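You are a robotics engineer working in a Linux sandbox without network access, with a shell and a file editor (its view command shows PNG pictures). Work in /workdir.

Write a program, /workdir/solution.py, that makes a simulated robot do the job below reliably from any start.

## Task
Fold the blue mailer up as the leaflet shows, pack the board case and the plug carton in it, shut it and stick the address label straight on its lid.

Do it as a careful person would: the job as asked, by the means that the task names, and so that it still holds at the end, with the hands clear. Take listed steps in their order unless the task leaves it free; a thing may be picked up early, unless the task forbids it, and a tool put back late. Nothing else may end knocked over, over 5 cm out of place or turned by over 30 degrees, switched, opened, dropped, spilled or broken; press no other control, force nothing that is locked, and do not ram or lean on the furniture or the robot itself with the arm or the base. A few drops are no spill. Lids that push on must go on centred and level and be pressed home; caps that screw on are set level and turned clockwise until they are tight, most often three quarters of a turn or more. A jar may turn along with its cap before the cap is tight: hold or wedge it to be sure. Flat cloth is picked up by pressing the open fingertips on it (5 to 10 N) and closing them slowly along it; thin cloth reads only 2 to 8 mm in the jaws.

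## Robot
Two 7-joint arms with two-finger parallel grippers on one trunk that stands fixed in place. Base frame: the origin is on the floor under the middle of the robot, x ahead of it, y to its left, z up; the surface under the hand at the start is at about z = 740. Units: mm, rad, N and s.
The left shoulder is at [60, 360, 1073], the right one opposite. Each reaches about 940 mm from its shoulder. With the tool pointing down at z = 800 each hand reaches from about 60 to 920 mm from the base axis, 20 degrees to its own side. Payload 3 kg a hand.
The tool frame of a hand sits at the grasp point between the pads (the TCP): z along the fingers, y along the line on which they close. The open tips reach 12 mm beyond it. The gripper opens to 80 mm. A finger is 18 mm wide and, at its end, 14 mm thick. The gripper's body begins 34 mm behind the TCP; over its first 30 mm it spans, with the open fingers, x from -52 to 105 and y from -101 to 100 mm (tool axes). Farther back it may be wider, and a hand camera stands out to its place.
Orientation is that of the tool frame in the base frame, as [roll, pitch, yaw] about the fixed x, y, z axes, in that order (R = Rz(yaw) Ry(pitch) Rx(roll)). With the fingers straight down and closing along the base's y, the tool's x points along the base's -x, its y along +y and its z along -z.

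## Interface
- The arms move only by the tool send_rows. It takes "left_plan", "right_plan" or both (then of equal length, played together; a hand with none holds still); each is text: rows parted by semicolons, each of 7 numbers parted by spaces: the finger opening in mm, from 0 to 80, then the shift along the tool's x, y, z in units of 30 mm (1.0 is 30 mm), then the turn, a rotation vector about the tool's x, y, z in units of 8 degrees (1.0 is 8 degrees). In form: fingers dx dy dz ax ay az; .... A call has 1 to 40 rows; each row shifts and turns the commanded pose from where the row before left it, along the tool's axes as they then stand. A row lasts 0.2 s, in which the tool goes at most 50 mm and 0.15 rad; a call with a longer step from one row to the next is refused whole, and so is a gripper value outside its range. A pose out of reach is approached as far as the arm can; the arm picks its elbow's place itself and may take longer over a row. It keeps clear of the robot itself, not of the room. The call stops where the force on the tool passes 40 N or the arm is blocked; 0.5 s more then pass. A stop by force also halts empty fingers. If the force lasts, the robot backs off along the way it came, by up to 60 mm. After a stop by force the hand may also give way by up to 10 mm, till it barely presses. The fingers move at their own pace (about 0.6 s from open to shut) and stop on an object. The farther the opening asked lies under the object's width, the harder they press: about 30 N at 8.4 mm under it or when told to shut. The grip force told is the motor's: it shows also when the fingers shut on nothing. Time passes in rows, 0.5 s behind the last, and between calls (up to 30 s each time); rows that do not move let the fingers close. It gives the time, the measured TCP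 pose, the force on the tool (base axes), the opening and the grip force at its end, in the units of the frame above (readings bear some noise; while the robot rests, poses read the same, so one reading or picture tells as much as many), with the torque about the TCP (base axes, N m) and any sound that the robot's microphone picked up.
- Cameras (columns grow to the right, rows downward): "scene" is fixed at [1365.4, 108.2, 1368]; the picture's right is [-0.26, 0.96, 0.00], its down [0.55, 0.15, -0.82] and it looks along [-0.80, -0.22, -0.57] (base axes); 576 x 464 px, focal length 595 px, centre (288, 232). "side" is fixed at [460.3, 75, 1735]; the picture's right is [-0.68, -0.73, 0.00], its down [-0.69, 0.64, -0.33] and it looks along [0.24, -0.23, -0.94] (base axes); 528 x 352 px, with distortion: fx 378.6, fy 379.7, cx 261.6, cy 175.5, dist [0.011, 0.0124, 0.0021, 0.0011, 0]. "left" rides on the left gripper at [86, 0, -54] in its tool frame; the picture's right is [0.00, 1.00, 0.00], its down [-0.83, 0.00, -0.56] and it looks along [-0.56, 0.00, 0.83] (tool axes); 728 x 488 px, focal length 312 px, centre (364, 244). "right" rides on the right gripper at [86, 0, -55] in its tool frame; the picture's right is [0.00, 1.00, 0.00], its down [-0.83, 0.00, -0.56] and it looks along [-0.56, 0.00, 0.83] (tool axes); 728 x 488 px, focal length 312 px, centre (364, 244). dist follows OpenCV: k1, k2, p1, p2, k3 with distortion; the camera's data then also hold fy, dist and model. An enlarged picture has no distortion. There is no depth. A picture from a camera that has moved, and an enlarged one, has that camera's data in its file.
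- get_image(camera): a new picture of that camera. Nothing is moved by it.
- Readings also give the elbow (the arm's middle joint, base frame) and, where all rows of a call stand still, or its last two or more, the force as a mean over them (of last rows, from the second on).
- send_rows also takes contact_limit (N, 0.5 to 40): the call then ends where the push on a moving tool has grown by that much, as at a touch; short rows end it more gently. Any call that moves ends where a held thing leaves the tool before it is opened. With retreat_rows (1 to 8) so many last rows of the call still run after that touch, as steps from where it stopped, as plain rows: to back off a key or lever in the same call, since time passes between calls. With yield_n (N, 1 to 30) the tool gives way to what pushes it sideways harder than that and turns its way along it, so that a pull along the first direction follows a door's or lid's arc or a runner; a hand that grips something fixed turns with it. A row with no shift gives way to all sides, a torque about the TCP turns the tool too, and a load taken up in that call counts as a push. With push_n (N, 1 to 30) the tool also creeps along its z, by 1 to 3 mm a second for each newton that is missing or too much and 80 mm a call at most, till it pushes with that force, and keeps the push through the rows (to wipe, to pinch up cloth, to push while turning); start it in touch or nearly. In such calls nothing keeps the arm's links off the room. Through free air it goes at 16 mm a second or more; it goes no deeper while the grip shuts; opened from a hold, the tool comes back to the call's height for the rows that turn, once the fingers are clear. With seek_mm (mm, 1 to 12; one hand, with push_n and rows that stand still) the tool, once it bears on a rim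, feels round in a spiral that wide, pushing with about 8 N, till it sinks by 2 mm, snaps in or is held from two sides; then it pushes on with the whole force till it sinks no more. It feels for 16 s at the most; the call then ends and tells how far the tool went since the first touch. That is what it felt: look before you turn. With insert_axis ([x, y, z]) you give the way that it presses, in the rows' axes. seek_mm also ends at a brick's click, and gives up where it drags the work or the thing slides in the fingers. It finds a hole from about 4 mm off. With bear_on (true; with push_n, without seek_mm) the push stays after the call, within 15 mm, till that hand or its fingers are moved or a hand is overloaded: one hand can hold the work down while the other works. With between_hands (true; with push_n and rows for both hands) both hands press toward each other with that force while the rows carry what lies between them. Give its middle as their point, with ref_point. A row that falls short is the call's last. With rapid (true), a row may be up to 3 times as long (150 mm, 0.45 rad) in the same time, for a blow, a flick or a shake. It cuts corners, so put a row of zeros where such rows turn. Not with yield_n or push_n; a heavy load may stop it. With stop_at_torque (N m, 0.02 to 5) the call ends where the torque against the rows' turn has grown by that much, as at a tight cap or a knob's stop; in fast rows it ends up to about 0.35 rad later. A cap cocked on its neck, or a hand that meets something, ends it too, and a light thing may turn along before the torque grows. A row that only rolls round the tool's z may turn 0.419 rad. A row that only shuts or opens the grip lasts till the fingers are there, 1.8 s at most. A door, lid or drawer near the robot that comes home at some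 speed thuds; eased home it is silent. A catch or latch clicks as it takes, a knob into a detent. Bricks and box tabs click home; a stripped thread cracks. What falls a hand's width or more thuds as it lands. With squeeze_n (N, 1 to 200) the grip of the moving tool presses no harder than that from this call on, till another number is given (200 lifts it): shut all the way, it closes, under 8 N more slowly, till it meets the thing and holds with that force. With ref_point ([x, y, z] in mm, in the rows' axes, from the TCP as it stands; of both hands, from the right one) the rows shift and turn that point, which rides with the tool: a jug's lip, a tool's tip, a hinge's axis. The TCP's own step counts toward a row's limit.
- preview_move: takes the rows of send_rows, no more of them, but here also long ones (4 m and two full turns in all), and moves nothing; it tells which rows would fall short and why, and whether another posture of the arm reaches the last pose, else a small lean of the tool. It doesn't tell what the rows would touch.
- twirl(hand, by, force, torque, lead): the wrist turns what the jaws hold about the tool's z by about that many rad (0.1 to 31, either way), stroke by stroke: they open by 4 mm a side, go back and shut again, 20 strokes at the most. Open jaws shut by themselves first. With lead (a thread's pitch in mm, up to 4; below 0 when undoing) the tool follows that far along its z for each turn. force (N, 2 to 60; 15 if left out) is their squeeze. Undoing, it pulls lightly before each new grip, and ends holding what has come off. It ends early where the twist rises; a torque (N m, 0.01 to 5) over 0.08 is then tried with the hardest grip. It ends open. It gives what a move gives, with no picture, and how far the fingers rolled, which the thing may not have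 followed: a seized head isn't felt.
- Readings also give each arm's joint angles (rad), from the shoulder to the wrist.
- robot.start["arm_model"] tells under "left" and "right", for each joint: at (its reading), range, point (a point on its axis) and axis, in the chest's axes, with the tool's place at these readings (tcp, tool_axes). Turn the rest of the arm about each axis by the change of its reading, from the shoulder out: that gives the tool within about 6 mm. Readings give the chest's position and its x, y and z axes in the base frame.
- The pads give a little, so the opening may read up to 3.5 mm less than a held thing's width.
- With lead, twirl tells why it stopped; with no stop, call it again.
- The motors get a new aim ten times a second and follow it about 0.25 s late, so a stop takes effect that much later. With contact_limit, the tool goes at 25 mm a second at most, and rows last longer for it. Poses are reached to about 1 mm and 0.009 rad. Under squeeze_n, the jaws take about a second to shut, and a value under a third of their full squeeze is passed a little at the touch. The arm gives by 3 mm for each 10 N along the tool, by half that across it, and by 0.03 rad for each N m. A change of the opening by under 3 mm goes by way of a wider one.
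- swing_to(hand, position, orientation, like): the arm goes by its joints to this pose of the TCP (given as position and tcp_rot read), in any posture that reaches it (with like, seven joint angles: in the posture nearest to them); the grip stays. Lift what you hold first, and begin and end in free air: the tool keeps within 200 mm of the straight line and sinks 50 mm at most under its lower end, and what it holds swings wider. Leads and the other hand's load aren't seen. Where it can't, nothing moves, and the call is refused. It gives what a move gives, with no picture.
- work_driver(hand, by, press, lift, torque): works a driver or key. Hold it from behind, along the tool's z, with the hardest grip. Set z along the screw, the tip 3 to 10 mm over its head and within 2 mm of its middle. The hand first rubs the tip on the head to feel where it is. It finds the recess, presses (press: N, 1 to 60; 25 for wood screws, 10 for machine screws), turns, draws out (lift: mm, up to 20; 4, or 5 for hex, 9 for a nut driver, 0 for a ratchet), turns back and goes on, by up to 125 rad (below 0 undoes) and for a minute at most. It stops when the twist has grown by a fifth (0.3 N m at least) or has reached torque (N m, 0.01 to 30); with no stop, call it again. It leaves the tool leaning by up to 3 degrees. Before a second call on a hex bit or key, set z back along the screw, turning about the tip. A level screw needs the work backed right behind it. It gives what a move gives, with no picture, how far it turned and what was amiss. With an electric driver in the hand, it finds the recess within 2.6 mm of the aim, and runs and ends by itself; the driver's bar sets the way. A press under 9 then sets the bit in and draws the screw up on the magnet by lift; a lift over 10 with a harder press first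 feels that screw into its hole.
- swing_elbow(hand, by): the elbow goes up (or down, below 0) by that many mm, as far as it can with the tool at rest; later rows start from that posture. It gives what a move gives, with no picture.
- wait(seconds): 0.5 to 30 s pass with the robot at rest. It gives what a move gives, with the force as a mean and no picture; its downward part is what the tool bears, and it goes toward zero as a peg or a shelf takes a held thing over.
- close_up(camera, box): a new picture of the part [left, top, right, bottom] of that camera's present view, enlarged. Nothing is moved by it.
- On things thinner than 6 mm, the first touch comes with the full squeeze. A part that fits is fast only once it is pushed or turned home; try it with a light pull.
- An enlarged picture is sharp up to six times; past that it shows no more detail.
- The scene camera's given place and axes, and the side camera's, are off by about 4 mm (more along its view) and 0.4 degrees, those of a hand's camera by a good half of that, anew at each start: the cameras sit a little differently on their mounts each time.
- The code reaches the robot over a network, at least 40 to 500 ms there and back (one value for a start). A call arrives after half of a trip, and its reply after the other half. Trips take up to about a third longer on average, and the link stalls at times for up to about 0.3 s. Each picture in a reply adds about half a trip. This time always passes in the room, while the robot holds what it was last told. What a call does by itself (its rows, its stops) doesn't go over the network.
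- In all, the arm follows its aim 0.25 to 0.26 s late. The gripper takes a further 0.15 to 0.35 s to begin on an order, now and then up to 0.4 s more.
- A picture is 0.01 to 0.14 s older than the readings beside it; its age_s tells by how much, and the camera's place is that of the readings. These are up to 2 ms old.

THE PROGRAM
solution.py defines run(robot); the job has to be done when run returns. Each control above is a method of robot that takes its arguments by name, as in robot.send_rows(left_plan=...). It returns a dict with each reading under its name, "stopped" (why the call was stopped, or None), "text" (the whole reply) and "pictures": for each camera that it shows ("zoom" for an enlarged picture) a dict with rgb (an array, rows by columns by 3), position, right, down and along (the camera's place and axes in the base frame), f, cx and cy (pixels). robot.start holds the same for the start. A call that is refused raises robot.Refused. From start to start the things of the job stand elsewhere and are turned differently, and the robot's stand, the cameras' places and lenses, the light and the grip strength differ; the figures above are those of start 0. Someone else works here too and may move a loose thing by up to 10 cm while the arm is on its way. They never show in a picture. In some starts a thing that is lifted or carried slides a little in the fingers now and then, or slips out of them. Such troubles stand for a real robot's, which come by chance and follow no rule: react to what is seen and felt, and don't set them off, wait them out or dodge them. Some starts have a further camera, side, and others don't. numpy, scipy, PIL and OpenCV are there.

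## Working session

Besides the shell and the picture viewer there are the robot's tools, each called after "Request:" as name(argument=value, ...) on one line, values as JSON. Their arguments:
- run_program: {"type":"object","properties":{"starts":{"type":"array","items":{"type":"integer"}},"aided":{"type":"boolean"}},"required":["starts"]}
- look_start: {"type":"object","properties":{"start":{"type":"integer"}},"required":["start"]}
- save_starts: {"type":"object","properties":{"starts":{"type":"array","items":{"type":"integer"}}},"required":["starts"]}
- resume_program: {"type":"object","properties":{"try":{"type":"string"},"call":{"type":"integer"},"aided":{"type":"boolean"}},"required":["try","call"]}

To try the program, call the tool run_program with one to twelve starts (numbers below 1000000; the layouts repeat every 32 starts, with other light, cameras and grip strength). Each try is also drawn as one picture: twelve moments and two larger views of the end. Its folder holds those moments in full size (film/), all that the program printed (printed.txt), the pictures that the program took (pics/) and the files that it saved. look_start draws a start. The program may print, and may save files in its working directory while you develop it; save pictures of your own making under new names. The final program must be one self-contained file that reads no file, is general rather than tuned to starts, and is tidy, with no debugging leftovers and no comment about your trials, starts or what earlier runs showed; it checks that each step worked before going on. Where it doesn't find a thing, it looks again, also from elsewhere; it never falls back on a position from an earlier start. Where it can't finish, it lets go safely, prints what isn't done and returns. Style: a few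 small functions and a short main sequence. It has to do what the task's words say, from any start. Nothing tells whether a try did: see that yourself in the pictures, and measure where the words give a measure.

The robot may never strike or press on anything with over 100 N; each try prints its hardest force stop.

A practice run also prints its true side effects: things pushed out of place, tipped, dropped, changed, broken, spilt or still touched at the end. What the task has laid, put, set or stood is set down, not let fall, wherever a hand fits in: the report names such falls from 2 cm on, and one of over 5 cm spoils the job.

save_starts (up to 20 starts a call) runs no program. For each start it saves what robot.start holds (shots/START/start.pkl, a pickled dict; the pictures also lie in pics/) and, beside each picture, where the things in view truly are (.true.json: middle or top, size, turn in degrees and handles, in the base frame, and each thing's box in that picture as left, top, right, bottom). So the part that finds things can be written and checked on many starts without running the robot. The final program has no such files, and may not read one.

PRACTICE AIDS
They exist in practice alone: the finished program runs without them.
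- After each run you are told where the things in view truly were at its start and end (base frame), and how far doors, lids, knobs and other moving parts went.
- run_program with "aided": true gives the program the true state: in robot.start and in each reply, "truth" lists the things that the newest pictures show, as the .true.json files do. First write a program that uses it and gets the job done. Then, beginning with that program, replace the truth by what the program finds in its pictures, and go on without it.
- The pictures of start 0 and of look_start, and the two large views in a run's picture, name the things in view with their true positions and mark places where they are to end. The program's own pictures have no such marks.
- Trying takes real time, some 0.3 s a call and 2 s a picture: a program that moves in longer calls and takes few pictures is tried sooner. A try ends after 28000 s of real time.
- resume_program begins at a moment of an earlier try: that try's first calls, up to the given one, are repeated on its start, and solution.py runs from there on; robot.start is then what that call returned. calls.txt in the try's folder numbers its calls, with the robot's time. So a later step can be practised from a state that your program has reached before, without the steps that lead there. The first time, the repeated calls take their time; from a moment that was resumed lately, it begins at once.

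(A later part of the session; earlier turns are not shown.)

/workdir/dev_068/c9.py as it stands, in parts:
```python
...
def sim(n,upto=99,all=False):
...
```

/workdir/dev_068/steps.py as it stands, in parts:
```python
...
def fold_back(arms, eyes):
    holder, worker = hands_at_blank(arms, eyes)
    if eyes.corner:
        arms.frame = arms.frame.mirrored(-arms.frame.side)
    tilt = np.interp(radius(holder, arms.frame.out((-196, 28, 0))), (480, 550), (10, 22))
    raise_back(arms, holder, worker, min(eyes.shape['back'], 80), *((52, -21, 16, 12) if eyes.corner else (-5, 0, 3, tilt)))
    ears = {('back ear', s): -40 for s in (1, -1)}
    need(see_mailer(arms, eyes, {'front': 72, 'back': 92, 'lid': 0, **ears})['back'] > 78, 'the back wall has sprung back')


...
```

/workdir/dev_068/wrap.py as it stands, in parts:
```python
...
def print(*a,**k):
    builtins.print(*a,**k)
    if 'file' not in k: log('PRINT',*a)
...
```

```bash
cd /workdir && ./lg 126 'STEP|PRINT|SEE' 240 068 | head -14; RUN=068 ./lc 126 50 72 240
```

```text
STEP 0 survey() call 0 t0 
SEE blank True cpu0 (575,-62,-109) err(-1,-0,-0.5) q[0.94]  || 
SEE blank True cpu1 (576,-63,-109) err(-0,-1,-0.3) q[0.91]  || 
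SEE address label cpu1 (401,-195,-17) err(-0,-1,0.0) [0.85, 0.57, 0.83]
STEP 1 fold_front() call 15 t14 table [400.6 121.4] 0
SEE mailer True cpu0 (576,-63,-109) err(-0,-1,-0.4) q[0.69] front=-1 back=-1 lid=2 flap=-1 || 
SEE mailer True cpu0 (575,-63,-110) err(-0,-0,-0.5) q[0.77] front=87 back=32 lid=-1 flap=0 || B=31 F=88 Ol=1 efl=-13 efr=-13
STEP 2 fold_back() call 53 t109 
SEE mailer False cpu1 (575,-63,-110) err(-169,76,4.5) q[0.25, 0.28] front=72 back=92 flap=0 backE+=-40 backE-=-40 || B=18 F=88 L=24 T=11 efl=-13 efr=-13
SEE mailer True cpu1 (743,-139,-116) err(-1,-0,-0.6) q[0.07, 0.48] front=89 back=43 lid=-16 flap=31 backE+=-16 backE-=-20 || B=18 F=88 L=24 T=11 efl=-13 efr=-13
PRINT Trouble in raising the back wall: the back wall has sprung back
SEE mailer True cpu1 (742,-140,-116) err(-2,-1,-0.6) q[0.56, 0.56] front=88 back=23 lid=15 flap=19 backE+=-16 side+=-0 backE-=-20 side-=0 || B=18 F=88 L=24 T=11 efl=-13 efr=-13
STEP 2 fold_back() call 87 t195 
PRINT Trouble in raising the back wall: an arm is held up: stopped in row 4 (right hand): the force on the tool passed its limit at 49 N (the readings are from after the stop); the commanded pose is now the measured one
#50 raise_front t109 L[20 -201 258] g70 f[0 0 -0] M[575,-63,742]/-110/0 
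SEE mailer True cpu0 (575,-63,-110) err(-0,-0,-0.5) front=87 back=32 lid=-1 flap=0 
STEP 2 fold_back() call 53 t109 
#54 raise_back t114 L[-5 -265 79] g0 f[-0 0 0 ] R[-195 27 15] g0 f[0 -0 -0] 
#55 press<raise_back t116 R[-194 24 8] g0 f[-2 -9 26] 
#56 bear<press t117 R[-194 24 9] g0 f[0 -3 22 ] 
#57 raise_back t122 L[-3 -63 188] g0 f[1 -0 -0] fr[-1 -3 21] B=68 L=6 M[619,-79,748]/-116/5 
#58 raise_elbow<raise_back elbow left t124 [ 1 0 -1 2 -1 -0 1] -> [ 1 0 -0 2 -1 0 2 ] 
#59 raise_back t126 L[-2 -27 134 ] g0 f[1 0 -1] B=47 L=2 M[703,-123,747]/-117/6 stopped in row 8 (right hand): the force on the tool passed its limit at 40 N (the readings are from after the stop)
#60 raise_back t128 R[-196 29 6] g0 f[1 9 10] M[703,-123,748]/-117/6 
#61 raise_back t130 L[-6 -22 57] g0 f[1 -2 2] fr[2 9 10] B=40 T=3 M[712,-124,741]/-116/0 
#62 raise_elbow<raise_back elbow left t132 [ 0 0 0 2 -2 0 2] -> [ 0 0 0 2 -2 0 2] 
#63 raise_back t134 L[-8 -12 36] g0 f[1 -12 8] fr[3 10 9] B=25 L=12 T=25 M[743,-140,742]/-116/1 
#64 raise_back t136 L[-8 -10 32] g0 f[-2 -9 7] fr[2 9 9] B=12 L=31 T=22 M[744,-140,742]/-116/1 
#65 raise_back t137 L[-9 -8 28] g0 f[-2 -6 5] fr[3 9 9] B=3 L=44 
#66 raise_back t139 L[-9 -7 27] g0 f[-0 -8 9] fr[3 9 10] B=1 L=48 T=20 
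#67 raise_back t140 L[-9 -7 28] g0 f[1 -15 16] fr[1 10 8] 
#68 raise_back t142 L[-9 -6 27] g0 f[1 -20 22] fr[3 9 9] T=22 
#69 raise_back wait T=25 L[400,-194,815]/-17/0 M[745,-140,742]/-116/1
#70 raise_back t172 L[-11 -200 260] g0 f[0 -1 0] fr[3 7 10] B=18 L=24 T=11 M[744,-139,742]/-115/0 
#71 raise_elbow<raise_back elbow left t174 [-0 0 1 2 -0 1 1 ] -> [-1 0 2 2 -0 0 0] 
#72 raise_back t176 R[-171 68 120] g0 f[0 -0 0] 
```

```bash
cd /workdir && python3 -c "
from PIL import Image
d='runs/068_start117/pics/'
ims=[Image.open(d+n) for n in ('376_scene.png','377_left.png','378_right.png')]
W=sum(i.width for i in ims); o=Image.new('RGB',(W,488)); x=0
for i in ims: o.paste(i,(x,0)); x+=i.width
o.save('/tmp/a.png')
"; ls runs/068_start117/pics | grep png | tr '\n' ' ' | cut -c1-200; ls runs/068_start126/film; ls runs/068_start126/pics | grep png | head -30 | tr '\n' ' '; for s in 62; do for r in 064 067; do [ -d runs/${r}_start$s ] && RUN=$r ./lc $s 52 66 200; done; done
```

```text
000_left.png 000_right.png 000_scene.png 000_side.png 001_scene.png 002_left.png 003_right.png 005_scene.png 006_left.png 007_right.png 012_scene.png 013_left.png 014_right.png 017_scene.png 018_left.
00_0s.png
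01_9s.png
02_26s.png
03_48s.png
04_65s.png
05_104s.png
06_122s.png
07_168s.png
08_192s.png
09_217s.png
10_260s.png
11_282s.png
000_left.png 000_right.png 000_scene.png 000_side.png 001_scene.png 002_left.png 003_right.png 005_scene.png 006_left.png 007_right.png 009_scene.png 010_left.png 011_right.png 013_scene.png 014_left.png 015_right.png 018_scene.png 019_left.png 020_right.png 063_scene.png 064_left.png 065_right.png 090_scene.png 091_left.png 092_right.png 094_scene.png 095_left.png 096_right.png 103_scene.png 104_left.png 
```

View /tmp/a.png

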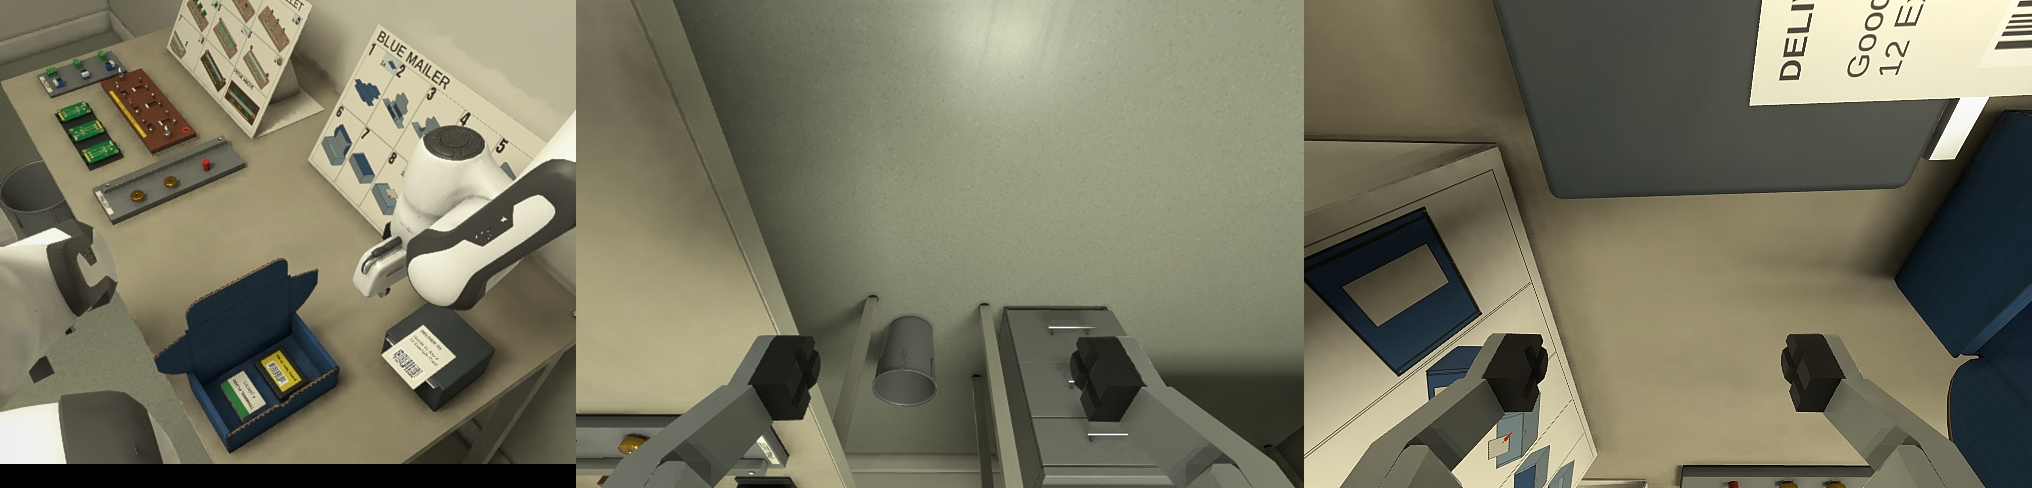

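```bash
cd /workdir && grep -n "get_image" runs/068_start117/calls.txt | awk -F'[ :]+' '$2>=360 && $2<=400' | cut -c1-140; ls runs/068_start117/pics | grep scene.png | awk -F_ '$1>=376 && $1<=470' | tr '\n' ' '; cat runs/068_start117/pics/387_scene.json | head -c 600
```

```text
367:367 842.4 s get_image
368:368 843.1 s get_image
369:369 843.8 s get_image
376:376 859.3 s get_image
377:377 859.9 s get_image
378:378 860.7 s get_image
380:380 865.7 s get_image
381:381 866.5 s get_image
382:382 867.1 s get_image
385:385 874.3 s get_image
386:386 874.9 s get_image
387:387 875.5 s get_image
393:393 890.1 s get_image
394:394 890.9 s get_image
395:395 891.5 s get_image
397:397 896.4 s get_image
398:398 897.1 s get_image
399:399 897.8 s get_image
376_scene.png 387_scene.png 403_scene.png 412_scene.png 416_scene.png 421_scene.png 429_scene.png 433_scene.png 444_scene.png 448_scene.png 453_scene.png 461_scene.png 465_scene.png {"position": [153.1, 193.6, 1581.6], "right": [-0.5395, -0.842, 0.0], "down": [-0.6378, 0.4086, -0.6529], "along": [0.5498, -0.3522, -0.7574], "f": 598.6, "cx": 288.0, "cy": 232.0, "age_s": 0.078}
```

```bash
cd /workdir && cat > tri <<'E'
#!/usr/bin/env python3
import sys
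from PIL import Image
d='runs/'+sys.argv[1]+'/pics/'
ns=[int(n) for n in sys.argv[2:]]
o=Image.new('RGB',(576+2*728,488*len(ns)))
for k,n in enumerate(ns):
    x=0
    for j,c in enumerate(('scene','left','right')):
        i=Image.open(d+'%03d_%s.png'%(n+j,c)); o.paste(i,(x,488*k)); x+=i.width
o.resize((o.width*3//4,o.height*3//4)).save('/tmp/a.png')
E
chmod +x tri; ./tri 068_start117 412 416 429
```

```text
(no output)
```

View /tmp/a.png

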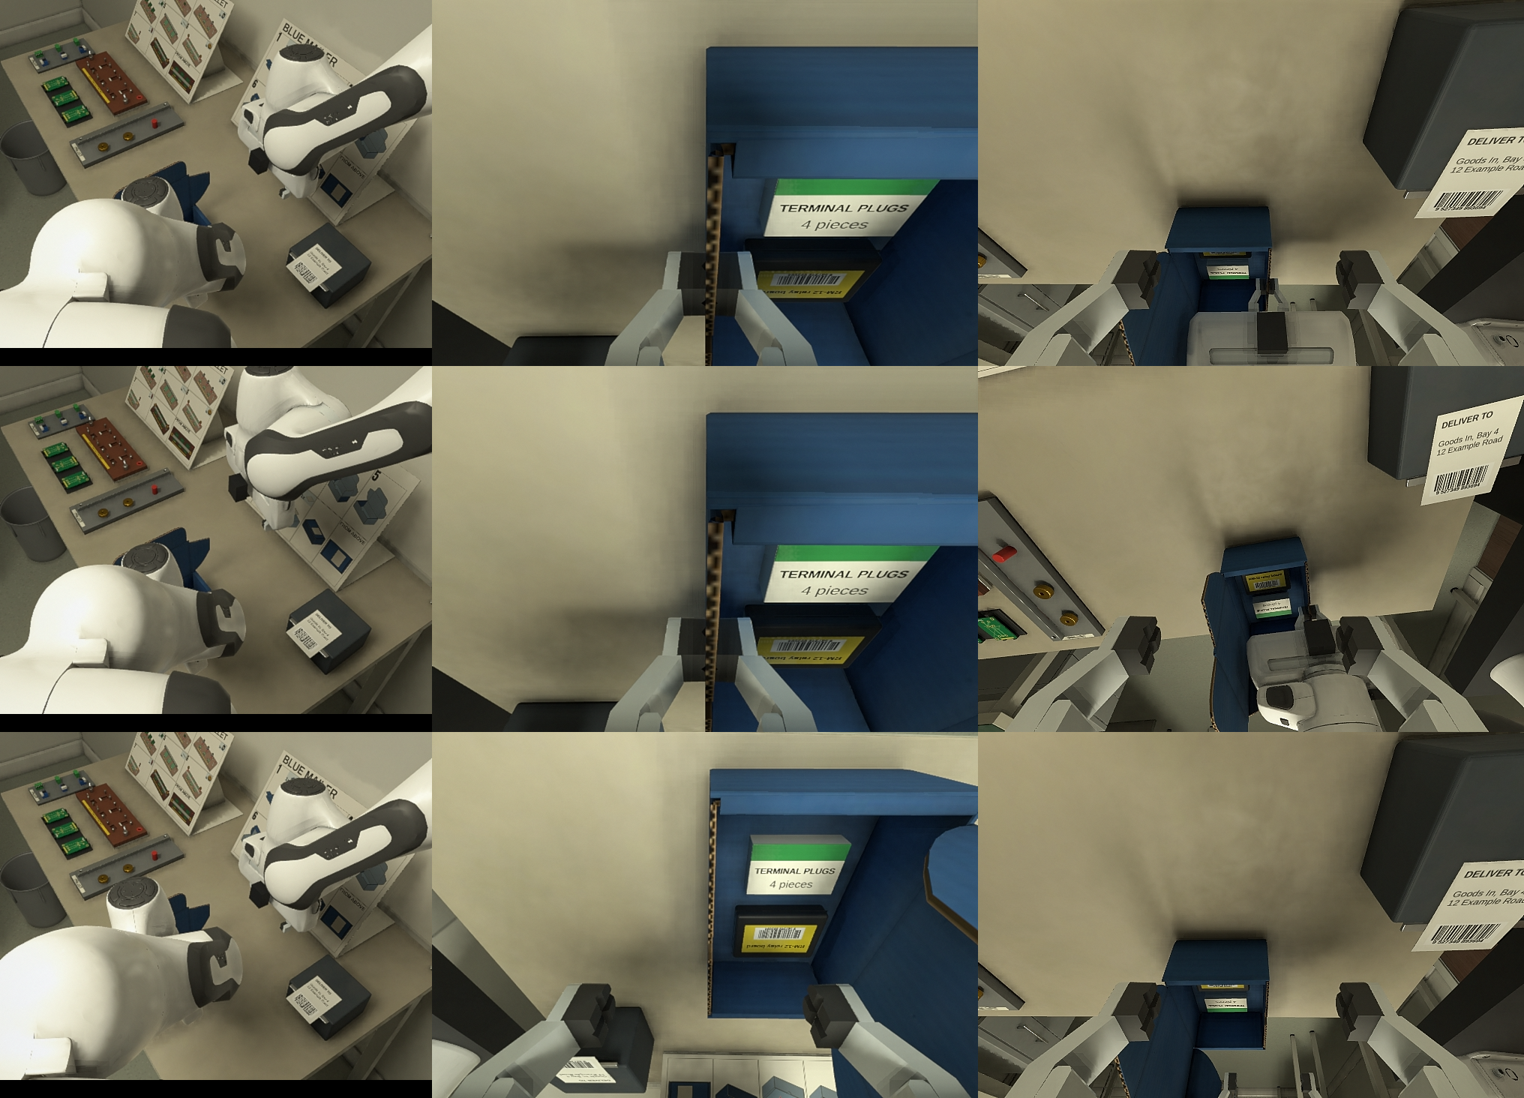

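```bash
cd /workdir && python3 -c "
from PIL import Image
d='runs/068_start126/film/'
ims=[Image.open(d+n) for n in ('06_122s.png','07_168s.png')]
print(ims[0].size)
W=sum(i.width for i in ims); o=Image.new('RGB',(W,ims[0].height)); x=0
for i in ims: o.paste(i,(x,0)); x+=i.width
o.save('/tmp/a.png')
"; ls -d runs/*start62 runs/*start30 runs/*start94 2>/dev/null; grep -h "press<raise_back\|bear<press" runs/06[478]*/log.txt | awk '$1>="#4" && length($1)==3' | head -0; for d in runs/06[478]_*; do echo -n "$d "; grep -A2 -m1 "press<raise_back" $d/log.txt | cut -c1-90 | tr '\n' '|'; echo; done | cut -c6-230
```

```text
(640, 400)
runs/063_start62
064_start45 #61 press<raise_back t134 L[-195.5 28.3 4. ] g0 f[-3.7 1.4 14. ]   |#62 bear<press t135 L[-195.5 28.3 3.8] g0 f[-2.4 0.7 18.7]   |#63 raise_back<fold_back t140 fl[-4 1 18] R[-5.2 -62. 189.5] g0 f[0.8 0.3 -0.5] B=8
064_start49 #58 press<raise_back t122 L[-195. 27.9 6.3] g0 f[-0.6 0.9 10.3]   |#59 bear<press t123 L[-195. 27.9 5.6] g0 f[-4.3 2.6 17.6]   |#60 bear<press t124 L[-195. 27.9 5.6] g0 f[-1.5 1.6 16.1]   |
064_start51 #57 press<raise_back t136 L[-196.3 27.8 4. ] g0 f[-5.5 -0.2 15. ]   |#58 bear<press t137 L[-196.3 27.8 3.8] g0 f[-4.5 1.4 18.4]   |#59 bear<press t138 L[-196.3 27.8 3.8] g0 f[-3.2 1.2 18.8]   |
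064_start52 
064_start53 #59 press<raise_back t140 L[-197.3 27.9 5.2] g0 f[-0.7 2.2 9.4] M[646,21,742]/0/0  |#60 bear<press t142 L[-197.1 27.6 4.5] g0 f[-2.8 3.3 17.1]   |#61 bear<press t143 L[-197.1 27.6 4.5] g0 f[-1.4 1.6 17.9]   |
064_start54 #66 press<raise_back t155 L[-195.8 27.8 5.7] g0 f[-0.7 3.8 10.3]   |#67 bear<press t156 L[-195.6 27.7 5. ] g0 f[-3.1 1.5 16.1]   |#68 bear<press t158 L[-195.6 27.7 4.8] g0 f[-2.4 2. 17.7]   |
064_start55 #55 press<raise_back t118 L[-194.8 26.9 4.4] g0 f[-1.9 2.2 8.6] M[575,19,742]/10/0  |#56 bear<press t119 L[-194.7 26.9 3.9] g0 f[-3.6 4.9 15.7]   |#57 bear<press t120 L[-194.9 26.8 3.7] g0 f[-3.6 4. 20. ]   |
064_start58 #57 press<raise_back t120 L[-196.7 28.8 5.4] g0 f[-2.6 0.5 10.9] fr[2 11 21]   |#58 bear<press t121 L[-196.9 28.5 4.7] g0 f[-1.6 2.5 15.6] fr[3 11 20]   |#59 bear<press t122 L[-196.8 28.5 4.4] g0 f[-2. 3.6 18.7] f
064_start72 #62 press<raise_back t147 L[-196. 28. 4.7] g0 f[-2.6 1.7 12.9]   stops so far: 1, the hard|#63 bear<press t148 L[-196. 27.9 4.4] g0 f[-4. 2.9 17. ]   stops so far: 1, the hardest at|#64 bear<press t149 L[-196. 27.
064_start78 #59 press<raise_back t134 L[-197. 28.7 6.2] g0 f[4.1 1.9 11.5] M[586,177,742]/38/0  |#60 bear<press t135 L[-197.1 28.6 5.9] g0 f[5.6 3.8 15.3]   |#61 bear<press t136 L[-197.1 28.7 5.8] g0 f[4.4 3.3 19.1]   |
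064_start82 #62 press<raise_back t150 L[-196.6 28.2 6.4] g0 f[1.3 1.4 9.8] M[512,374,742]/46/0  |#63 bear<press t152 L[-196.6 28. 5.9] g0 f[4.9 3.3 17.7]   |#64 bear<press t153 L[-196.7 28. 5.9] g0 f[3.2 3. 17.9]   |
064_start91 #93 press<raise_back t216 L[-196.1 27.5 6.5] g0 f[0.7 3.4 8.4] fr[0 2 3]   stops so far: 1|#94 bear<press t217 L[-196.2 27.6 5.7] g0 f[4.3 3.7 16.4] fr[0 1 3]   stops so far: 1, the|#95 bear<press t218 L[-196.2 27
067_start102 #58 press<raise_back t115 L[-196.2 27.4 4.8] g0 f[-3.8 -1.3 13.4]   |#59 bear<press t116 L[-196.1 27.4 4.4] g0 f[-6.7 -0.4 16.8]   |#60 bear<press t117 L[-196.1 27.4 4.3] g0 f[-4.6 -1.9 19.6]   |
067_start103 #58 press<raise_back t117 L[-196.3 27.9 5.5] g0 f[-1.6 2.6 11.7] M[586,-75,742]/-6/0  |#59 bear<press t118 L[-195.9 27.8 5. ] g0 f[-2.6 1.5 17.5]   |#60 bear<press t119 L[-195.9 27.8 4.9] g0 f[-1.4 0.8 18.4]   |
067_start113 #62 press<raise_back t119 L[-196. 28.1 6.1] g0 f[-4.1 -1.2 12.8]   |#63 bear<press t120 L[-196. 28.1 5.9] g0 f[-4.1 0.2 14.2]   |#64 bear<press t122 L[-195.9 27.9 5.3] g0 f[-1.9 0.1 19. ]   |
067_start116 #64 press<raise_back t137 L[-195.5 27.5 5.6] g0 f[-0.4 -2.4 10.5]   stops so far: 2, the h|#65 bear<press t138 L[-195.5 27.5 4.7] g0 f[-5.9 -0.5 19.7]   stops so far: 2, the hardest|#66 bear<press t140 L[-195.5 2
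067_start120 #66 press<raise_back t127 L[-195.4 27.8 6.5] g0 f[0.2 5.5 12.8] M[590,-94,742]/14/0  stops|#67 bear<press t128 L[-195.3 27.8 6.3] g0 f[-1.1 3.9 15. ]   stops so far: 1, the hardest |#68 bear<press t129 L[-195.4 2
067_start122 #63 press<raise_back t127 L[-195.5 28.1 5.2] g0 f[-1.9 3.2 10.5] M[542,-53,742]/8/0  |#64 bear<press t128 L[-195.6 28.1 4.4] g0 f[-0.6 4.9 17.2]   |#65 bear<press t129 L[-195.6 28. 4.4] g0 f[-1.4 2.7 18.9]   |
067_start124 #56 press<raise_back t118 L[-196.1 26.6 4.2] g0 f[-4.3 1.1 11.4]   |#57 bear<press t119 L[-196.1 26.6 3.8] g0 f[-4.9 0.2 17.1]   |#58 bear<press t121 L[-196.1 26.6 3.8] g0 f[-3.5 0.8 17.1]   |
067_start125 #59 press<raise_back t114 L[-195.6 27.6 4.5] g0 f[0.7 -2.1 10.8] M[592,0,742]/-14/0  |#60 bear<press t115 L[-195.6 27.6 4.1] g0 f[-0.6 -1.7 16.2]   |#61 bear<press t116 L[-195.5 27.7 4. ] g0 f[-3.1 -4. 16.4]   |
067_start96 #59 press<raise_back t130 L[-196.5 26.5 6.5] g0 f[-4. -1.3 13.2]   stops so far: 1, the ha|#60 bear<press t131 L[-196.5 26.6 6.2] g0 f[-1.7 -1.4 15. ]   stops so far: 1, the hardest|#61 bear<press t132 L[-196.4 26
067_start97 #57 press<raise_back t120 L[-196.4 27.8 4.3] g0 f[0.8 1.7 11.3] M[561,5,742]/-9/0  |#58 bear<press t121 L[-196.4 27.8 3.9] g0 f[-2.4 -0.3 17.8]   |#59 raise_back<fold_back t126 fl[-2 0 18] R[-3.8 -64.9 189.9] g0 f
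067_start98 #58 press<raise_back t120 L[-195.9 27.4 6.6] g0 f[0.2 4.7 13.1] M[589,-35,742]/17/0  |#59 bear<press t121 L[-196. 27.3 6.2] g0 f[-2.3 4.6 15.7]   |#60 bear<press t122 L[-195.8 27.4 5.8] g0 f[-0.4 2.8 17.5]   |
067_start99 #60 press<raise_back t120 L[-195.6 27.2 4.1] g0 f[-0.7 1.6 12.4]   stops so far: 1, the ha|#61 bear<press t121 L[-195.5 27.3 3.8] g0 f[-3.6 0.4 17.5]   stops so far: 1, the hardest |#62 bear<press t123 L[-195.5 27
068_start105 #55 press<raise_back t115 L[-195.2 26.9 7.1] g0 f[-3.4 1.1 10.9]   |#56 bear<press t116 L[-195.2 27. 6.4] g0 f[-4.8 -0.3 15.5]   |#57 bear<press t118 L[-195.1 27. 6.4] g0 f[-2. 0.2 15.6]   |
068_start110 #58 press<raise_back t138 L[-196.7 28.3 5.7] g0 f[6.1 4.9 12. ] M[586,176,742]/38/0  |#59 bear<press t140 L[-196.7 28.3 5.5] g0 f[5.8 5.7 14.9]   |#60 bear<press t142 L[-196.8 28.3 5.4] g0 f[3.3 2.4 18.3]   |
068_start114 #62 press<raise_back t122 L[-196.3 28.3 6.2] g0 f[3.6 2.8 9.5] fr[0 3 3]   |#63 bear<press t123 L[-196.2 28.4 5.8] g0 f[4.2 2. 15.2] fr[-1 3 4]   |#64 bear<press t124 L[-196.2 28.4 5.7] g0 f[5.5 4.1 19.3] fr[-1 3
068_start117 #64 press<raise_back t151 L[-197.8 26.7 4.9] g0 f[-3.6 2.4 10.7] M[646,21,742]/0/0  |#65 bear<press t152 L[-197.7 26.6 4.4] g0 f[-5.4 0.1 17.1]   |#66 bear<press t154 L[-197.6 26.5 4.2] g0 f[-2.4 1.1 19.1]   |
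068_start123 #60 press<raise_back t147 L[-195. 27.4 6.2] g0 f[3.3 2.3 10.3] M[516,348,742]/57/0  |#61 bear<press t149 L[-195. 27.4 5.9] g0 f[4. 2.5 15.6]   |#62 bear<press t151 L[-195. 27.4 5.8] g0 f[0.8 -0.1 17.2]   |
068_start126 #55 press<raise_back t116 R[-194.6 24.1 8.7] g0 f[-2. -9.5 26.3]   stops so far: 1, the ha|#56 bear<press t117 R[-194.9 24.5 9.1] g0 f[0.4 -3.5 22. ]   stops so far: 1, the hardest |#57 raise_back<fold_back t122 
068_start145 #61 press<raise_back t141 L[-195.6 28.1 5.9] g0 f[-2.2 1.4 11. ]   |#62 bear<press t142 L[-195.6 28. 5.4] g0 f[-3.5 2.1 17.1]   |#63 bear<press t144 L[-195.8 27.7 5.1] g0 f[-1.6 1.4 17.7]   |
068_start148 #71 press<raise_back t162 L[-195.9 28. 5.2] g0 f[-3.2 -0. 11. ]   |#72 bear<press t164 L[-195.9 27.7 4.6] g0 f[-3.2 -1.6 17.1] M[624,-47,742]/-14/0  |#73 bear<press t165 L[-195.9 27.7 4.4] g0 f[-2.3 -0.4 19.5]   
068_start152 #65 press<raise_back t131 L[-195.9 28. 6.6] g0 f[-0.7 4.4 12.7] M[578,-90,742]/17/0  |#66 bear<press t132 L[-195.9 27.9 6.2] g0 f[-1. 2.7 18.1]   |#67 raise_back<fold_back t137 fl[-2 3 17] R[-4.8 -64. 188.9] g0 f
068_start154 #61 press<raise_back t148 L[-196.3 29.1 4.9] g0 f[-1. 5.6 12.3] M[530,-48,742]/12/0  |#62 bear<press t150 L[-196.3 29.1 4.4] g0 f[-3.1 3.3 18. ]   |#63 bear<press t151 L[-196.6 29.1 4.4] g0 f[-1.7 5.6 19.3]   |
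```

View /tmp/a.png

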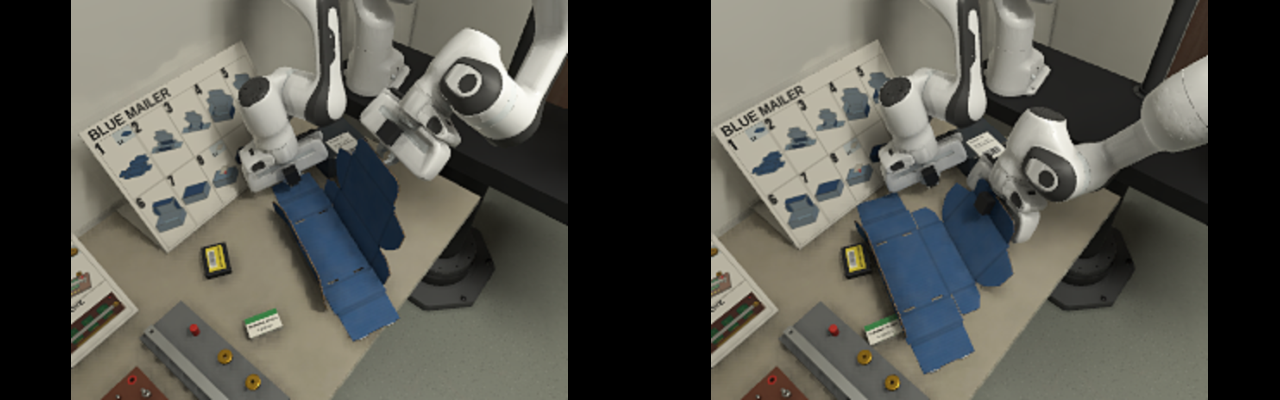

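```bash
cd /workdir && cat dev/em; wc -l dev/emu.py dev/c9.py; grep -n -i "feeder" dev/emu.py dev/c9.py | cut -c1-220; nproc; time W=900 dev/em 30
```

```text
#!/bin/bash
# em N... : emulate starts on two cores, one line each
export OMP_NUM_THREADS=1 OPENBLAS_NUM_THREADS=1; cd /workdir/dev
printf '%s\n' "$@" | xargs -P2 -I{} sh -c 'python3 ${C:-c9}.py {} {}x 2>&1 > /tmp/em_{}.txt'
for n in "$@"; do cat /tmp/em_$n.txt | grep -v "turn_ears_in1 pinch_front<hold_front: card=-\?[0-9](l.wrist#[0-9]*)$" | cut -c1-130 | tr -d '\n' | sed 's/  */ /g; s/<[a-z_]*//g' | cut -c1-${W:-700}; done
  116 dev/emu.py
   61 dev/c9.py
  177 total
dev/emu.py:60:        s.T.setdefault('label feeder',dict(centre=vec(*lab['centre'][:2],777)+rot('z',lab['yaw'])@vec(0,41,0),size=[120,118,75],yaw=lab['yaw']))
dev/emu.py:79:            for k in('label feeder','address label','board case','plug carton'):
dev/emu.py:105:LIMIT=dict(arms=40,joint=12,reach=-2,jump=-45,feeder=12,label=10,case=8,carton=8,leaflet=12,table=5,card=15,cardh=6)
2
== 30 t1183 calls 451['r', 'r'] fold_front raise_front: arms=9(palm/palm#24) table=1(r.palm#24) fold_back raise_back: arms=31(palm/wrist#32) joint=9(lq6#32) feeder=4(r.palm#29) card=-20(l.wrist#33) cardh=-14(l.cam#33) turn_ears_in1 hold_front: joint=7(lq1#44) turn_ears_in1 pinch_front: joint=1(lq1#45) card=3(l.wrist#45) turn_ears_in1 slide: joint=5(lq1#49) card=13(l.wrist#49) roll_side1 let_go: joint=6(lq1#110) roll_side1 roll_side: joint=6(lq1#112) turn_ears_in-1 fold_ears: joint=0(lq1#132) roll_side-1 raise_side: joint=1(lq1#159) roll_side-1 straddle: joint=0(lq1#163) roll_side-1 lock_side: joint=0(lq1#196) turn_round turn_round: joint=1(lq1#232) pack54 stand_by: joint=2(lq1#233) pack40 stand_by: joint=2(lq1#263) pack40 fetch: joint=8(rq7#267) pack40 draw_nearer: joint=8(rq7#268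) turn_wings_in grip_front: joint=0(lq1#315) turn_wings_in pinch_front: joint=1(lq1#317) turn_wings_in fold_w
real	0m5.662s
user	0m5.239s
sys	0m0.154s
```

```bash
cd /workdir && sed -n 1,116p dev/emu.py | cut -c1-260; cat dev/c9.py | cut -c1-220
```

```text
"""Kinematic stand-in for the robot: follows rows exactly, notes reach, joint margins and clearances."""
import sys,collections; sys.path.insert(0,'/workdir/dev')
from clear import *
from scipy.spatial.distance import cdist
RANGE=np.array([[-2.86,2.86],[-1.73,1.73],[-2.86,2.86],[0.105,3.04],[-2.86,2.86],[-0.576,3.124],[-3.648,2.077]])
CH=vec(0,0,1073.2)
def rod(v): return cv2.Rodrigues(v)[0]
def rv(R): return Rotation.from_matrix(R).as_rotvec()
class Arm:
    def __init__(s,m,q):
        s.ax,s.pt,s.at,s.tcp,s.Rt=np.array(m['axis'],float),np.array(m['point'],float),np.array(m['at'],float),vec(*m['tcp']),np.array(m['tool_axes'],float).T
        s.ax/=np.linalg.norm(s.ax,axis=1,keepdims=True); s.Rt=Rotation.from_matrix(s.Rt).as_matrix()
        s.q=np.array(q,float); s.fk(); s.cp,s.cR,s.g=s.p.copy(),s.R.copy(),80.
    def fk(s):
        R=np.eye(3); t=np.zeros(3); P=[];A=[]
        for a,p,d in zip(s.ax,s.pt,s.q-s.at):
            P.append(R@p+t+CH); A.append(R@a); Q=rod(a*d); t=t+R@(p-Q@p); R=R@Q
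        s.P,s.A,s.R,s.p=np.array(P),np.array(A),R@s.Rt,R@s.tcp+t+CH
    def aside(s):
        c=np.cross(s.P[4]-s.P[0],UP); return (s.P[3]-s.P[0])@c/np.linalg.norm(c)
    def err(s):
        E=s.cR@s.R.T; return np.r_[(s.cp-s.p)/300,cv2.Rodrigues(E)[0].ravel()]
    def jac(s): return np.vstack([np.cross(s.A,s.p-s.P).T/300,s.A.T])
    def solve(s,n=12):
        for _ in range(n):
            e=s.err()
            if np.linalg.norm(e)<1e-3: break
            J=s.jac(); dq=J.T@np.linalg.solve(J@J.T+4e-4*np.eye(6),e)
            hit=(s.q+dq<RANGE[:,0])|(s.q+dq>RANGE[:,1])
            if hit.any(): J=J*~hit; dq=J.T@np.linalg.solve(J@J.T+4e-4*np.eye(6),e)
            s.q=np.clip(s.q+dq/max(1,abs(dq).max()/.3),*RANGE.T); s.fk()
        return np.linalg.norm(s.err())*300
    def swing(s):
        for _ in range(60):
            n=np.linalg.svd(s.jac())[2][-1]; dz=sum(n[i]*np.cross(s.A[i],s.P[3]-s.P[i])[2] for i in range(3))
            if abs(dz)<25: break
            q=s.q.copy(); z=s.P[3,2]; s.q=s.q+.05*n*np.sign(dz); s.fk(); s.solve()
            if s.margin().min()<.05 or s.P[3,2]<z: s.q=q; s.fk(); break
    def margin(s): return np.minimum(s.q-RANGE[:,0],RANGE[:,1]-s.q)
    def caps(s):
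        z=s.R[:,2]; tip=s.p+TIP*z; c=tip-222*z; W,E,a=s.P[4],s.P[3],s.A[5]*-np.sign(s.pt[0,1]); f=(E-W)/np.linalg.norm(E-W); x,y=s.R[:,0],s.R[:,1]
        f5=s.A[4]*np.sign(s.A[4]@f)
        return [('wrist',W-5*a,W+80*a,54),('l6',c+20*z,c-40*z,48),('fore',W+90*a,W+70*a+180*f5,38),('fore2',W+200*f5,E,58),('elbow',E-60*s.A[3],E+60*s.A[3],60),('base',s.P[1]-330*UP,s.P[1]-100*UP,75),('shoulder',s.P[1]-68*s.A[1],s.P[1]+68*s.A[1],62),('upper',s
                ('palm',tip-66*z-82*y,tip-66*z+82*y,20),('palm',tip-92*z-82*y,tip-92*z+82*y,20),('cam',tip-76*z-36*x,tip-76*z+90*x,18),
                ('fing',tip-9*z+(7+s.g/2)*y,tip-46*z+(10+s.g/2)*y,9),('fing',tip-9*z-(7+s.g/2)*y,tip-46*z-(10+s.g/2)*y,9)]
    def balls(s):
        C=s.caps(); k=np.linspace(0,1,7)[:,None]
        return [c[0] for c in C for _ in k],np.vstack([a+k*(b-a) for _,a,b,_ in C]),np.repeat([c[3] for c in C],7)
def between(A,B):
    n,P,r=A; m,Q,t=B; D=cdist(P,Q)-r[:,None]-t; i,j=np.unravel_index(D.argmin(),D.shape); return D[i,j],n[i],m[j]
def boxd(P,c,size,yaw):
    q=np.abs((P-c)@rot('z',yaw))-np.array(size)/2
class Emu:
    class Refused(Exception): pass
    def __init__(s,n):
        d,s.T=load(n); s.arm={h:Arm(d['arm_model'][h],d[h+'_joint angles']) for h in HANDS}; s.t=0; s.calls=0
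        s.notes=collections.defaultdict(dict); s.start={**d,**s.reply()}; s.card=None; s.times=collections.Counter()
        lab=s.T['address label']
        s.T.setdefault('label feeder',dict(centre=vec(*lab['centre'][:2],777)+rot('z',lab['yaw'])@vec(0,41,0),size=[120,118,75],yaw=lab['yaw']))
    def reply(s):
        r=dict(time=s.t,stopped=None,text='',heard=None)
        for h,a in s.arm.items():
            r.update({h+'_position':a.p,h+'_tcp_rot':Rotation.from_matrix(a.R).as_euler('xyz'),h+'_wrist_force':np.zeros(3),h+'_grip_width':a.g,h+'_elbow':a.P[3],h+'_joint angles':a.q.copy()})
        return r
    def where(s):
        f=sys._getframe(2); tags=[]
        while f and f.f_code.co_name!='run':
            if f.f_code.co_name not in('move','play','go','<lambda>','<listcomp>','<dictcomp>','send_rows','bear','press','raise_elbow','check','wait','<module>'): tags.append(f.f_code.co_name)
            f=f.f_back
        return '<'.join(tags[:2])
    def note(s,w,key,v,info=''):
        if v<s.notes[w].get(key,(1e9,))[0]: s.notes[w][key]=(v,info)
    def check(s,w,moving):
        B={h:a.balls() for h,a in s.arm.items()}; d,i,j=between(B['left'],B['right']); s.note(w,'arms',d,f'{i}/{j}#{s.calls}')
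        for h in moving:
            n,P,r=B[h]; a=s.arm[h]; m=a.margin(); s.note(w,'joint',m.min()*100,f'{h[0]}q{m.argmin()+1}#{s.calls}')
            def put(key,D): s.note(w,key,(D-r).min(),f'{h[0]}.{n[(D-r).argmin()]}#{s.calls}')
            for k in('label feeder','address label','board case','plug carton'):
                if t:=s.T.get(k): put(k.split()[1],boxd(P,vec(*t['centre']),t['size'],t['yaw']))
            put('table',P[:,2]-740+np.array([x in('fing','base') for x in n])*99)
            if L:=s.T.get('leaflet'):
                q=(P-vec(*L['centre'][:2],740))@rot('z',L['yaw']+180); wd,ht=L['size'][1:]; ln=np.hypot(wd,ht); u=q-vec(0,wd/2,0)
                along,off=u@vec(0,-wd,ht)/ln,u@vec(0,ht,wd)/ln
                put('leaflet',np.sqrt(np.maximum(abs(q[:,0])-210,0)**2+np.maximum(along-ln,0)**2+np.maximum(off,0)**2))
            if s.card is not None and (C:=s.card()) is not None:
                D=cdist(P,C).min(1); put('card',D+np.array([x in('fing','palm','cam') for x in n])*999); put('cardh',D+np.array([x not in('palm','cam') for x in n])*999)
    def send_rows(s,**k):
        plans={h:np.array([[float(x) for x in r.split()] for r in k[h+'_plan'].split(';')]) for h in HANDS if h+'_plan' in k}; w=s.where(); s.calls+=1
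        n=len(next(iter(plans.values())))
        for i in range(n):
            moving=[]
            for h,rows in plans.items():
                a,r=s.arm[h],rows[i]; a.g=r[0]
                assert np.linalg.norm(r[1:4])*30<=50.01 and np.linalg.norm(r[4:])*8<=8.6,(w,r)
                if abs(r[1:]).max()>1e-4:
                    a.cp=a.cp+a.cR@r[1:4]*30; a.cR=a.cR@rod(np.radians(r[4:]*8)); q=a.q.copy(); s.note(w,'reach',-a.solve(),f'{h[0]}#{s.calls}'); moving.append(h)
                    s.note(w,'jump',-abs(a.q-q).max()*100,f'{h[0]}q{abs(a.q-q).argmax()+1}#{s.calls}')
            if moving: s.check(w,moving)
        s.t+=.2*n+.85; s.times[w.split('<')[0]]+=.2*n+.85; return s.reply()
    def wait(s,seconds): s.t+=seconds; s.times['wait']+=seconds; return s.reply()
    def swing_elbow(s,hand,by):
        s.arm[hand].swing(); s.calls+=1; s.t+=1.5; s.times['elbow']+=1.5; s.check(s.where(),[hand]); return s.reply()

LIMIT=dict(arms=40,joint=12,reach=-2,jump=-45,feeder=12,label=10,case=8,carton=8,leaflet=12,table=5,card=15,cardh=6)
def report(e,all=False,skip=()):
    out=[]
    for w,n in e.notes.items():
        bad=[f'{k}={v:.0f}({i})' for k,(v,i) in n.items() if (v<LIMIT[k] or (all and k in('arms','joint'))) and (w.split('<')[0],k) not in skip]
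        if bad: out.append(w+': '+' '.join(bad))
    return out
def load_code(*files):
    G={}
    for f in files: exec(compile(open(f'/workdir/dev/{f}.py').read(),f,'exec'),G)
    G['Arms'].bear=lambda *a,**k:True; G['nudge']=lambda *a,**k:True
    return G
from emu import *
import model
from scipy.spatial import cKDTree
G=load_code('core','eyes','job','steps'); Frame=G['Frame']
NAMES={'F':'front','B':'back','L':'lid','T':'flap'}
for n,s in(('l',1),('r',-1)): NAMES.update({'ef'+n:('front ear',s),'eb'+n:('back ear',s),'w'+n:('wing',s),'O'+n:('side',s),'T'+n:('rim',s),'I'+n:('lining',s)})
EDGE={14:((314,131),45.5),21:((410,120),0),27:((276,305),45)}
def sim(n,upto=99,all=False):
    e=Emu(n); T=e.T; cache={}
    def fr(k): return Frame((*T[k]['centre'][:2],740),T[k]['yaw']%360-180)
    class Fake(G['Eyes']):
        def look(s): e.t+=2; return []
        def find_blank(s,v): f=fr('blue mailer'); s.shape={**dict.fromkeys(G['PANELS'],0.),'x':f.o[0],'y':f.o[1],'yaw':np.float64(f.yaw)}; return True
        def find_mailer(s,v,ex):
            s.shape.update(ex)
            if ex.get('lid')==58: s.n=getattr(s,'n',0)+1; s.shape.update(lid=[0,50,72][s.n],flap=[0,62,98][s.n])
            return True
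        def find(s,v,name,near,within,ground=None):
            if ground==G['BLUE']: return Frame(near,s.shape['yaw'])
            return fr(name) if name in T else None
    def table_edge(v,label):
        if n in EDGE: return Frame((*EDGE[n][0],740),EDGE[n][1])
        F=fr('leaflet'); return Frame(F.out((F.into(label.o)[0],553,0)),F.yaw)
    G['table_edge']=table_edge
    if n in EDGE: E=table_edge(0,0); T['leaflet']=dict(centre=E.out((285,-553,133)),yaw=E.yaw+180,size=[420,192,266])
    a=G['Arms'](e); eyes=Fake(e); held=set()
    held={}
    def width(h):
        if a.aim[h][2]: held.pop(h,0); return a.aim[h][2]
        f=sys._getframe(2)
        if f.f_code.co_name in('pinch_front','pinch_side'): held[h]=3.5 if f.f_code.co_name[-1]=='t' else 10
        return 45 if f.f_code.co_name=='take' or sys._getframe(1).f_code.co_name=='take' else held.get(h,0)
    a.width=width; g0=a.grips; a.grips=lambda h,t:t>30 or abs(width(h)-t)<2
    def card():
        if not eyes.shape or e.where().startswith(('raise_back','swing_lid','crease_flap','tuck_flap','press_lid','raise_front','lift_edge')): return None
        key=tuple(eyes.shape[v] for v in NAMES.values())
        if key not in cache: cache[key]=np.vstack(list(model.box(**dict(zip(NAMES,key))).values()))[::5]
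        if e.where().startswith('slide'):
            h=min(HANDS,key=lambda h:a.aim[h][0][2]); m=e.arm[h]
            if 'grip' not in cache: b=eyes.box(); cache['grip']=(b.out(cache[key])-m.p)@m.R
            return cache['grip']@m.R.T+m.p
        cache.pop('grip',0); return eyes.box().out(cache[key])
    e.card=card; orig={k:G[k] for k in('draw_nearer','take','lock_side','peel_label')}
    def draw(arms,hand,spot,end,*r):
        k=min(('board case','plug carton'),key=lambda k:np.linalg.norm(fr(k).o-spot) if k in T else 1e9); t=T.pop(k); orig['draw_nearer'](arms,hand,spot,end,*r); T[k]={**t,'centre':[*end[:2],748]}
    def take(arms,hand,item):
        T.pop(min(('board case','plug carton'),key=lambda k:np.linalg.norm(fr(k).o-item.o) if k in T else 1e9)); e.used.append(hand[0]); orig['take'](arms,hand,item)
    def lock(arms,hand): orig['lock_side'](arms,hand); arms.clicks=2
    def peel(arms,hand): T.pop('address label'); orig['peel_label'](arms,hand)
    G.update(draw_nearer=draw,take=take,lock_side=lock,peel_label=peel); e.used=[]; out=[]
    try:
        for name,step,*d in G['STEPS'][:upto]:
            e.notes.clear(); step(a,eyes,*d)
            out+=[f"  {step.__name__}{d[-1] if d else ''} "+r.replace('<'+step.__name__,'') for r in report(e,all,SKIP)]
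    except G['Trouble'] as t: out.append(f'  TROUBLE {step.__name__} {t}')
    finally: G.update(orig)
    print(f'== {n} t{e.t:.0f} calls {e.calls}',e.used,*out,sep='\n' if out else ' ',flush=True); return e
SKIP={(w,'card') for w in('fold_ears','raise_side')}|{('lay_label','arms')}|{(w,'arms') for w in('fold_ears','straddle','lock_side')}|{(w,'cardh') for w in('fold_ears','raise_side','straddle','lock_side','fold_wing','put
if __name__=='__main__':
    for n in sys.argv[1:]: e=n.isdigit() and sim(int(n))
    if len(sys.argv)==2: print({k:round(v) for k,v in e.times.items()})
```

```bash
cd /workdir && dev/em $(seq 0 31) > /dev/null; for n in $(seq 0 31); do grep -h -o "^ *[a-z_0-9-]* [a-z_]*\|\(feeder\|label\|leaflet\|case\|carton\)=[^ ]*" /tmp/em_$n.txt | awk -v n=$n '/=/{printf "%s:%s ", last, $0; next}{last=$1"/"$2}END{print " <"n}'; done | cut -c1-330
```

```text
 <0
 <1
 <2
 <3
turn_ears_in1/fold_ears:feeder=12(r.fing#51)  <4
 <5
 <6
 <7
turn_ears_in1/fold_ears:feeder=9(r.fing#54)  <8
 <9
 <10
 <11
 <12
 <13
 <14
turn_ears_in1/fold_ears:feeder=10(r.fing#54)  <15
fold_back/raise_back:label=9(l.palm#30)  <16
turn_ears_in1/fold_ears:feeder=11(r.fing#60)  <17
fold_front/crease_back:feeder=10(r.palm#12)  <18
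 <19
turn_ears_in1/fold_ears:feeder=11(r.fing#60)  <20
 <21
 <22
 <23
 <24
turn_ears_in1/fold_ears:feeder=10(r.fing#54)  <25
 <26
roll_side1/raise_side:carton=3(l.fing#73)  <27
turn_ears_in1/fold_ears:feeder=10(r.fing#54) turn_round/slide:feeder=11(r.palm#178)  <28
turn_ears_in1/fold_ears:feeder=11(r.fing#54)  <29
fold_back/raise_back:feeder=4(r.palm#29)  <30
turn_ears_in1/fold_ears:feeder=11(r.fing#54)  <31
```

```bash
cd /workdir && cp dev/steps.py /tmp/steps_keep.py && sed -i "s/    tilt = np.interp(radius(holder, arms.frame.out((-196, 28, 0))), (480, 550), (10, 22))/    tilt = 22; print('RAD', round(radius(holder, arms.frame.out((-196, 28, 0)))), holder, arms.frame.into(eyes.label.out([(60,18,0),(60,-100,0)])).round()[:,:2].tolist())/" dev/steps.py && cat > dev/c10.py <<'E'
from c9 import *
for n in sys.argv[1:]: n.isdigit() and sim(int(n),3)
E
C=c10 dev/em $(seq 0 31) >/dev/null; for n in $(seq 0 31); do echo "$n $(grep -h 'RAD\|fold_back' /tmp/em_$n.txt | tr '\n' ' ')"; done | cut -c1-220; cp /tmp/steps_keep.py dev/steps.py
```

```text
0 RAD 543 left [[-163.0, -120.0], [-165.0, -238.0]] 
1 RAD 431 left [[-107.0, -203.0], [-107.0, -321.0]]   fold_back raise_back: jump=-55(lq7#39) arms=-35(wrist/wrist#37) 
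2 RAD 543 left [[-210.0, -62.0], [-228.0, -179.0]] 
3 RAD 454 left [[-101.0, -218.0], [-80.0, -334.0]]   fold_back raise_back: arms=22(wrist/wrist#40) 
4 RAD 489 left [[-168.0, -169.0], [-130.0, -280.0]]   fold_back raise_back: arms=37(wrist/wrist#37) 
5 RAD 549 left [[-231.0, -109.0], [-271.0, -220.0]] 
6 RAD 492 left [[-156.0, -210.0], [-106.0, -316.0]]   fold_back raise_back: arms=31(wrist/wrist#40) 
7 RAD 514 left [[-151.0, -161.0], [-134.0, -278.0]] 
8 RAD 493 left [[-208.0, -136.0], [-183.0, -251.0]] 
9 RAD 579 left [[-187.0, -168.0], [-177.0, -286.0]] 
10 RAD 505 left [[-161.0, -208.0], [-144.0, -325.0]] 
11 RAD 502 left [[-186.0, -124.0], [-182.0, -242.0]] 
12 RAD 439 left [[-156.0, -229.0], [-147.0, -347.0]]   fold_back raise_back: jump=-52(lq7#42) arms=-43(wrist/wrist#40) 
13 RAD 461 left [[-154.0, -235.0], [-110.0, -344.0]]   fold_back raise_back: arms=15(wrist/wrist#41) cardh=-15(r.cam#36) 
14 RAD 659 left [[141.0, -184.0], [150.0, -302.0]] 
15 RAD 553 left [[-232.0, -89.0], [-312.0, -175.0]] 
16 RAD 577 left [[-155.0, -75.0], [-169.0, -192.0]]   fold_back raise_back: label=9(l.palm#30) 
17 RAD 531 left [[-175.0, -108.0], [-152.0, -224.0]] 
18 RAD 579 left [[169.0, -84.0], [183.0, -201.0]] 
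19 RAD 452 left [[-139.0, -216.0], [-97.0, -327.0]]   fold_back raise_back: arms=3(wrist/wrist#42) 
20 RAD 511 left [[-139.0, -157.0], [-151.0, -274.0]] 
21 RAD 498 left [[-178.0, -190.0], [-174.0, -308.0]] 
22 RAD 517 left [[-239.0, -129.0], [-266.0, -244.0]] 
23 RAD 473 left [[-195.0, -162.0], [-202.0, -280.0]] 
24 RAD 585 left [[-154.0, -74.0], [-154.0, -192.0]] 
25 RAD 596 left [[-205.0, -67.0], [-227.0, -183.0]] 
26 RAD 506 left [[-145.0, -96.0], [-155.0, -214.0]] 
27 RAD 545 left [[184.0, -84.0], [171.0, -201.0]] 
28 RAD 482 left [[-157.0, -107.0], [-133.0, -222.0]] 
29 RAD 450 left [[-134.0, -196.0], [-121.0, -314.0]]   fold_back raise_back: arms=10(wrist/wrist#41) 
30 RAD 490 right [[-162.0, -63.0], [-280.0, -59.0]]   fold_back raise_back: joint=9(lq6#32) leaflet=8(r.cam#29) card=-20(l.wrist#33) cardh=-14(l.cam#33) 
31 RAD 622 left [[-196.0, -70.0], [-226.0, -184.0]] 
```

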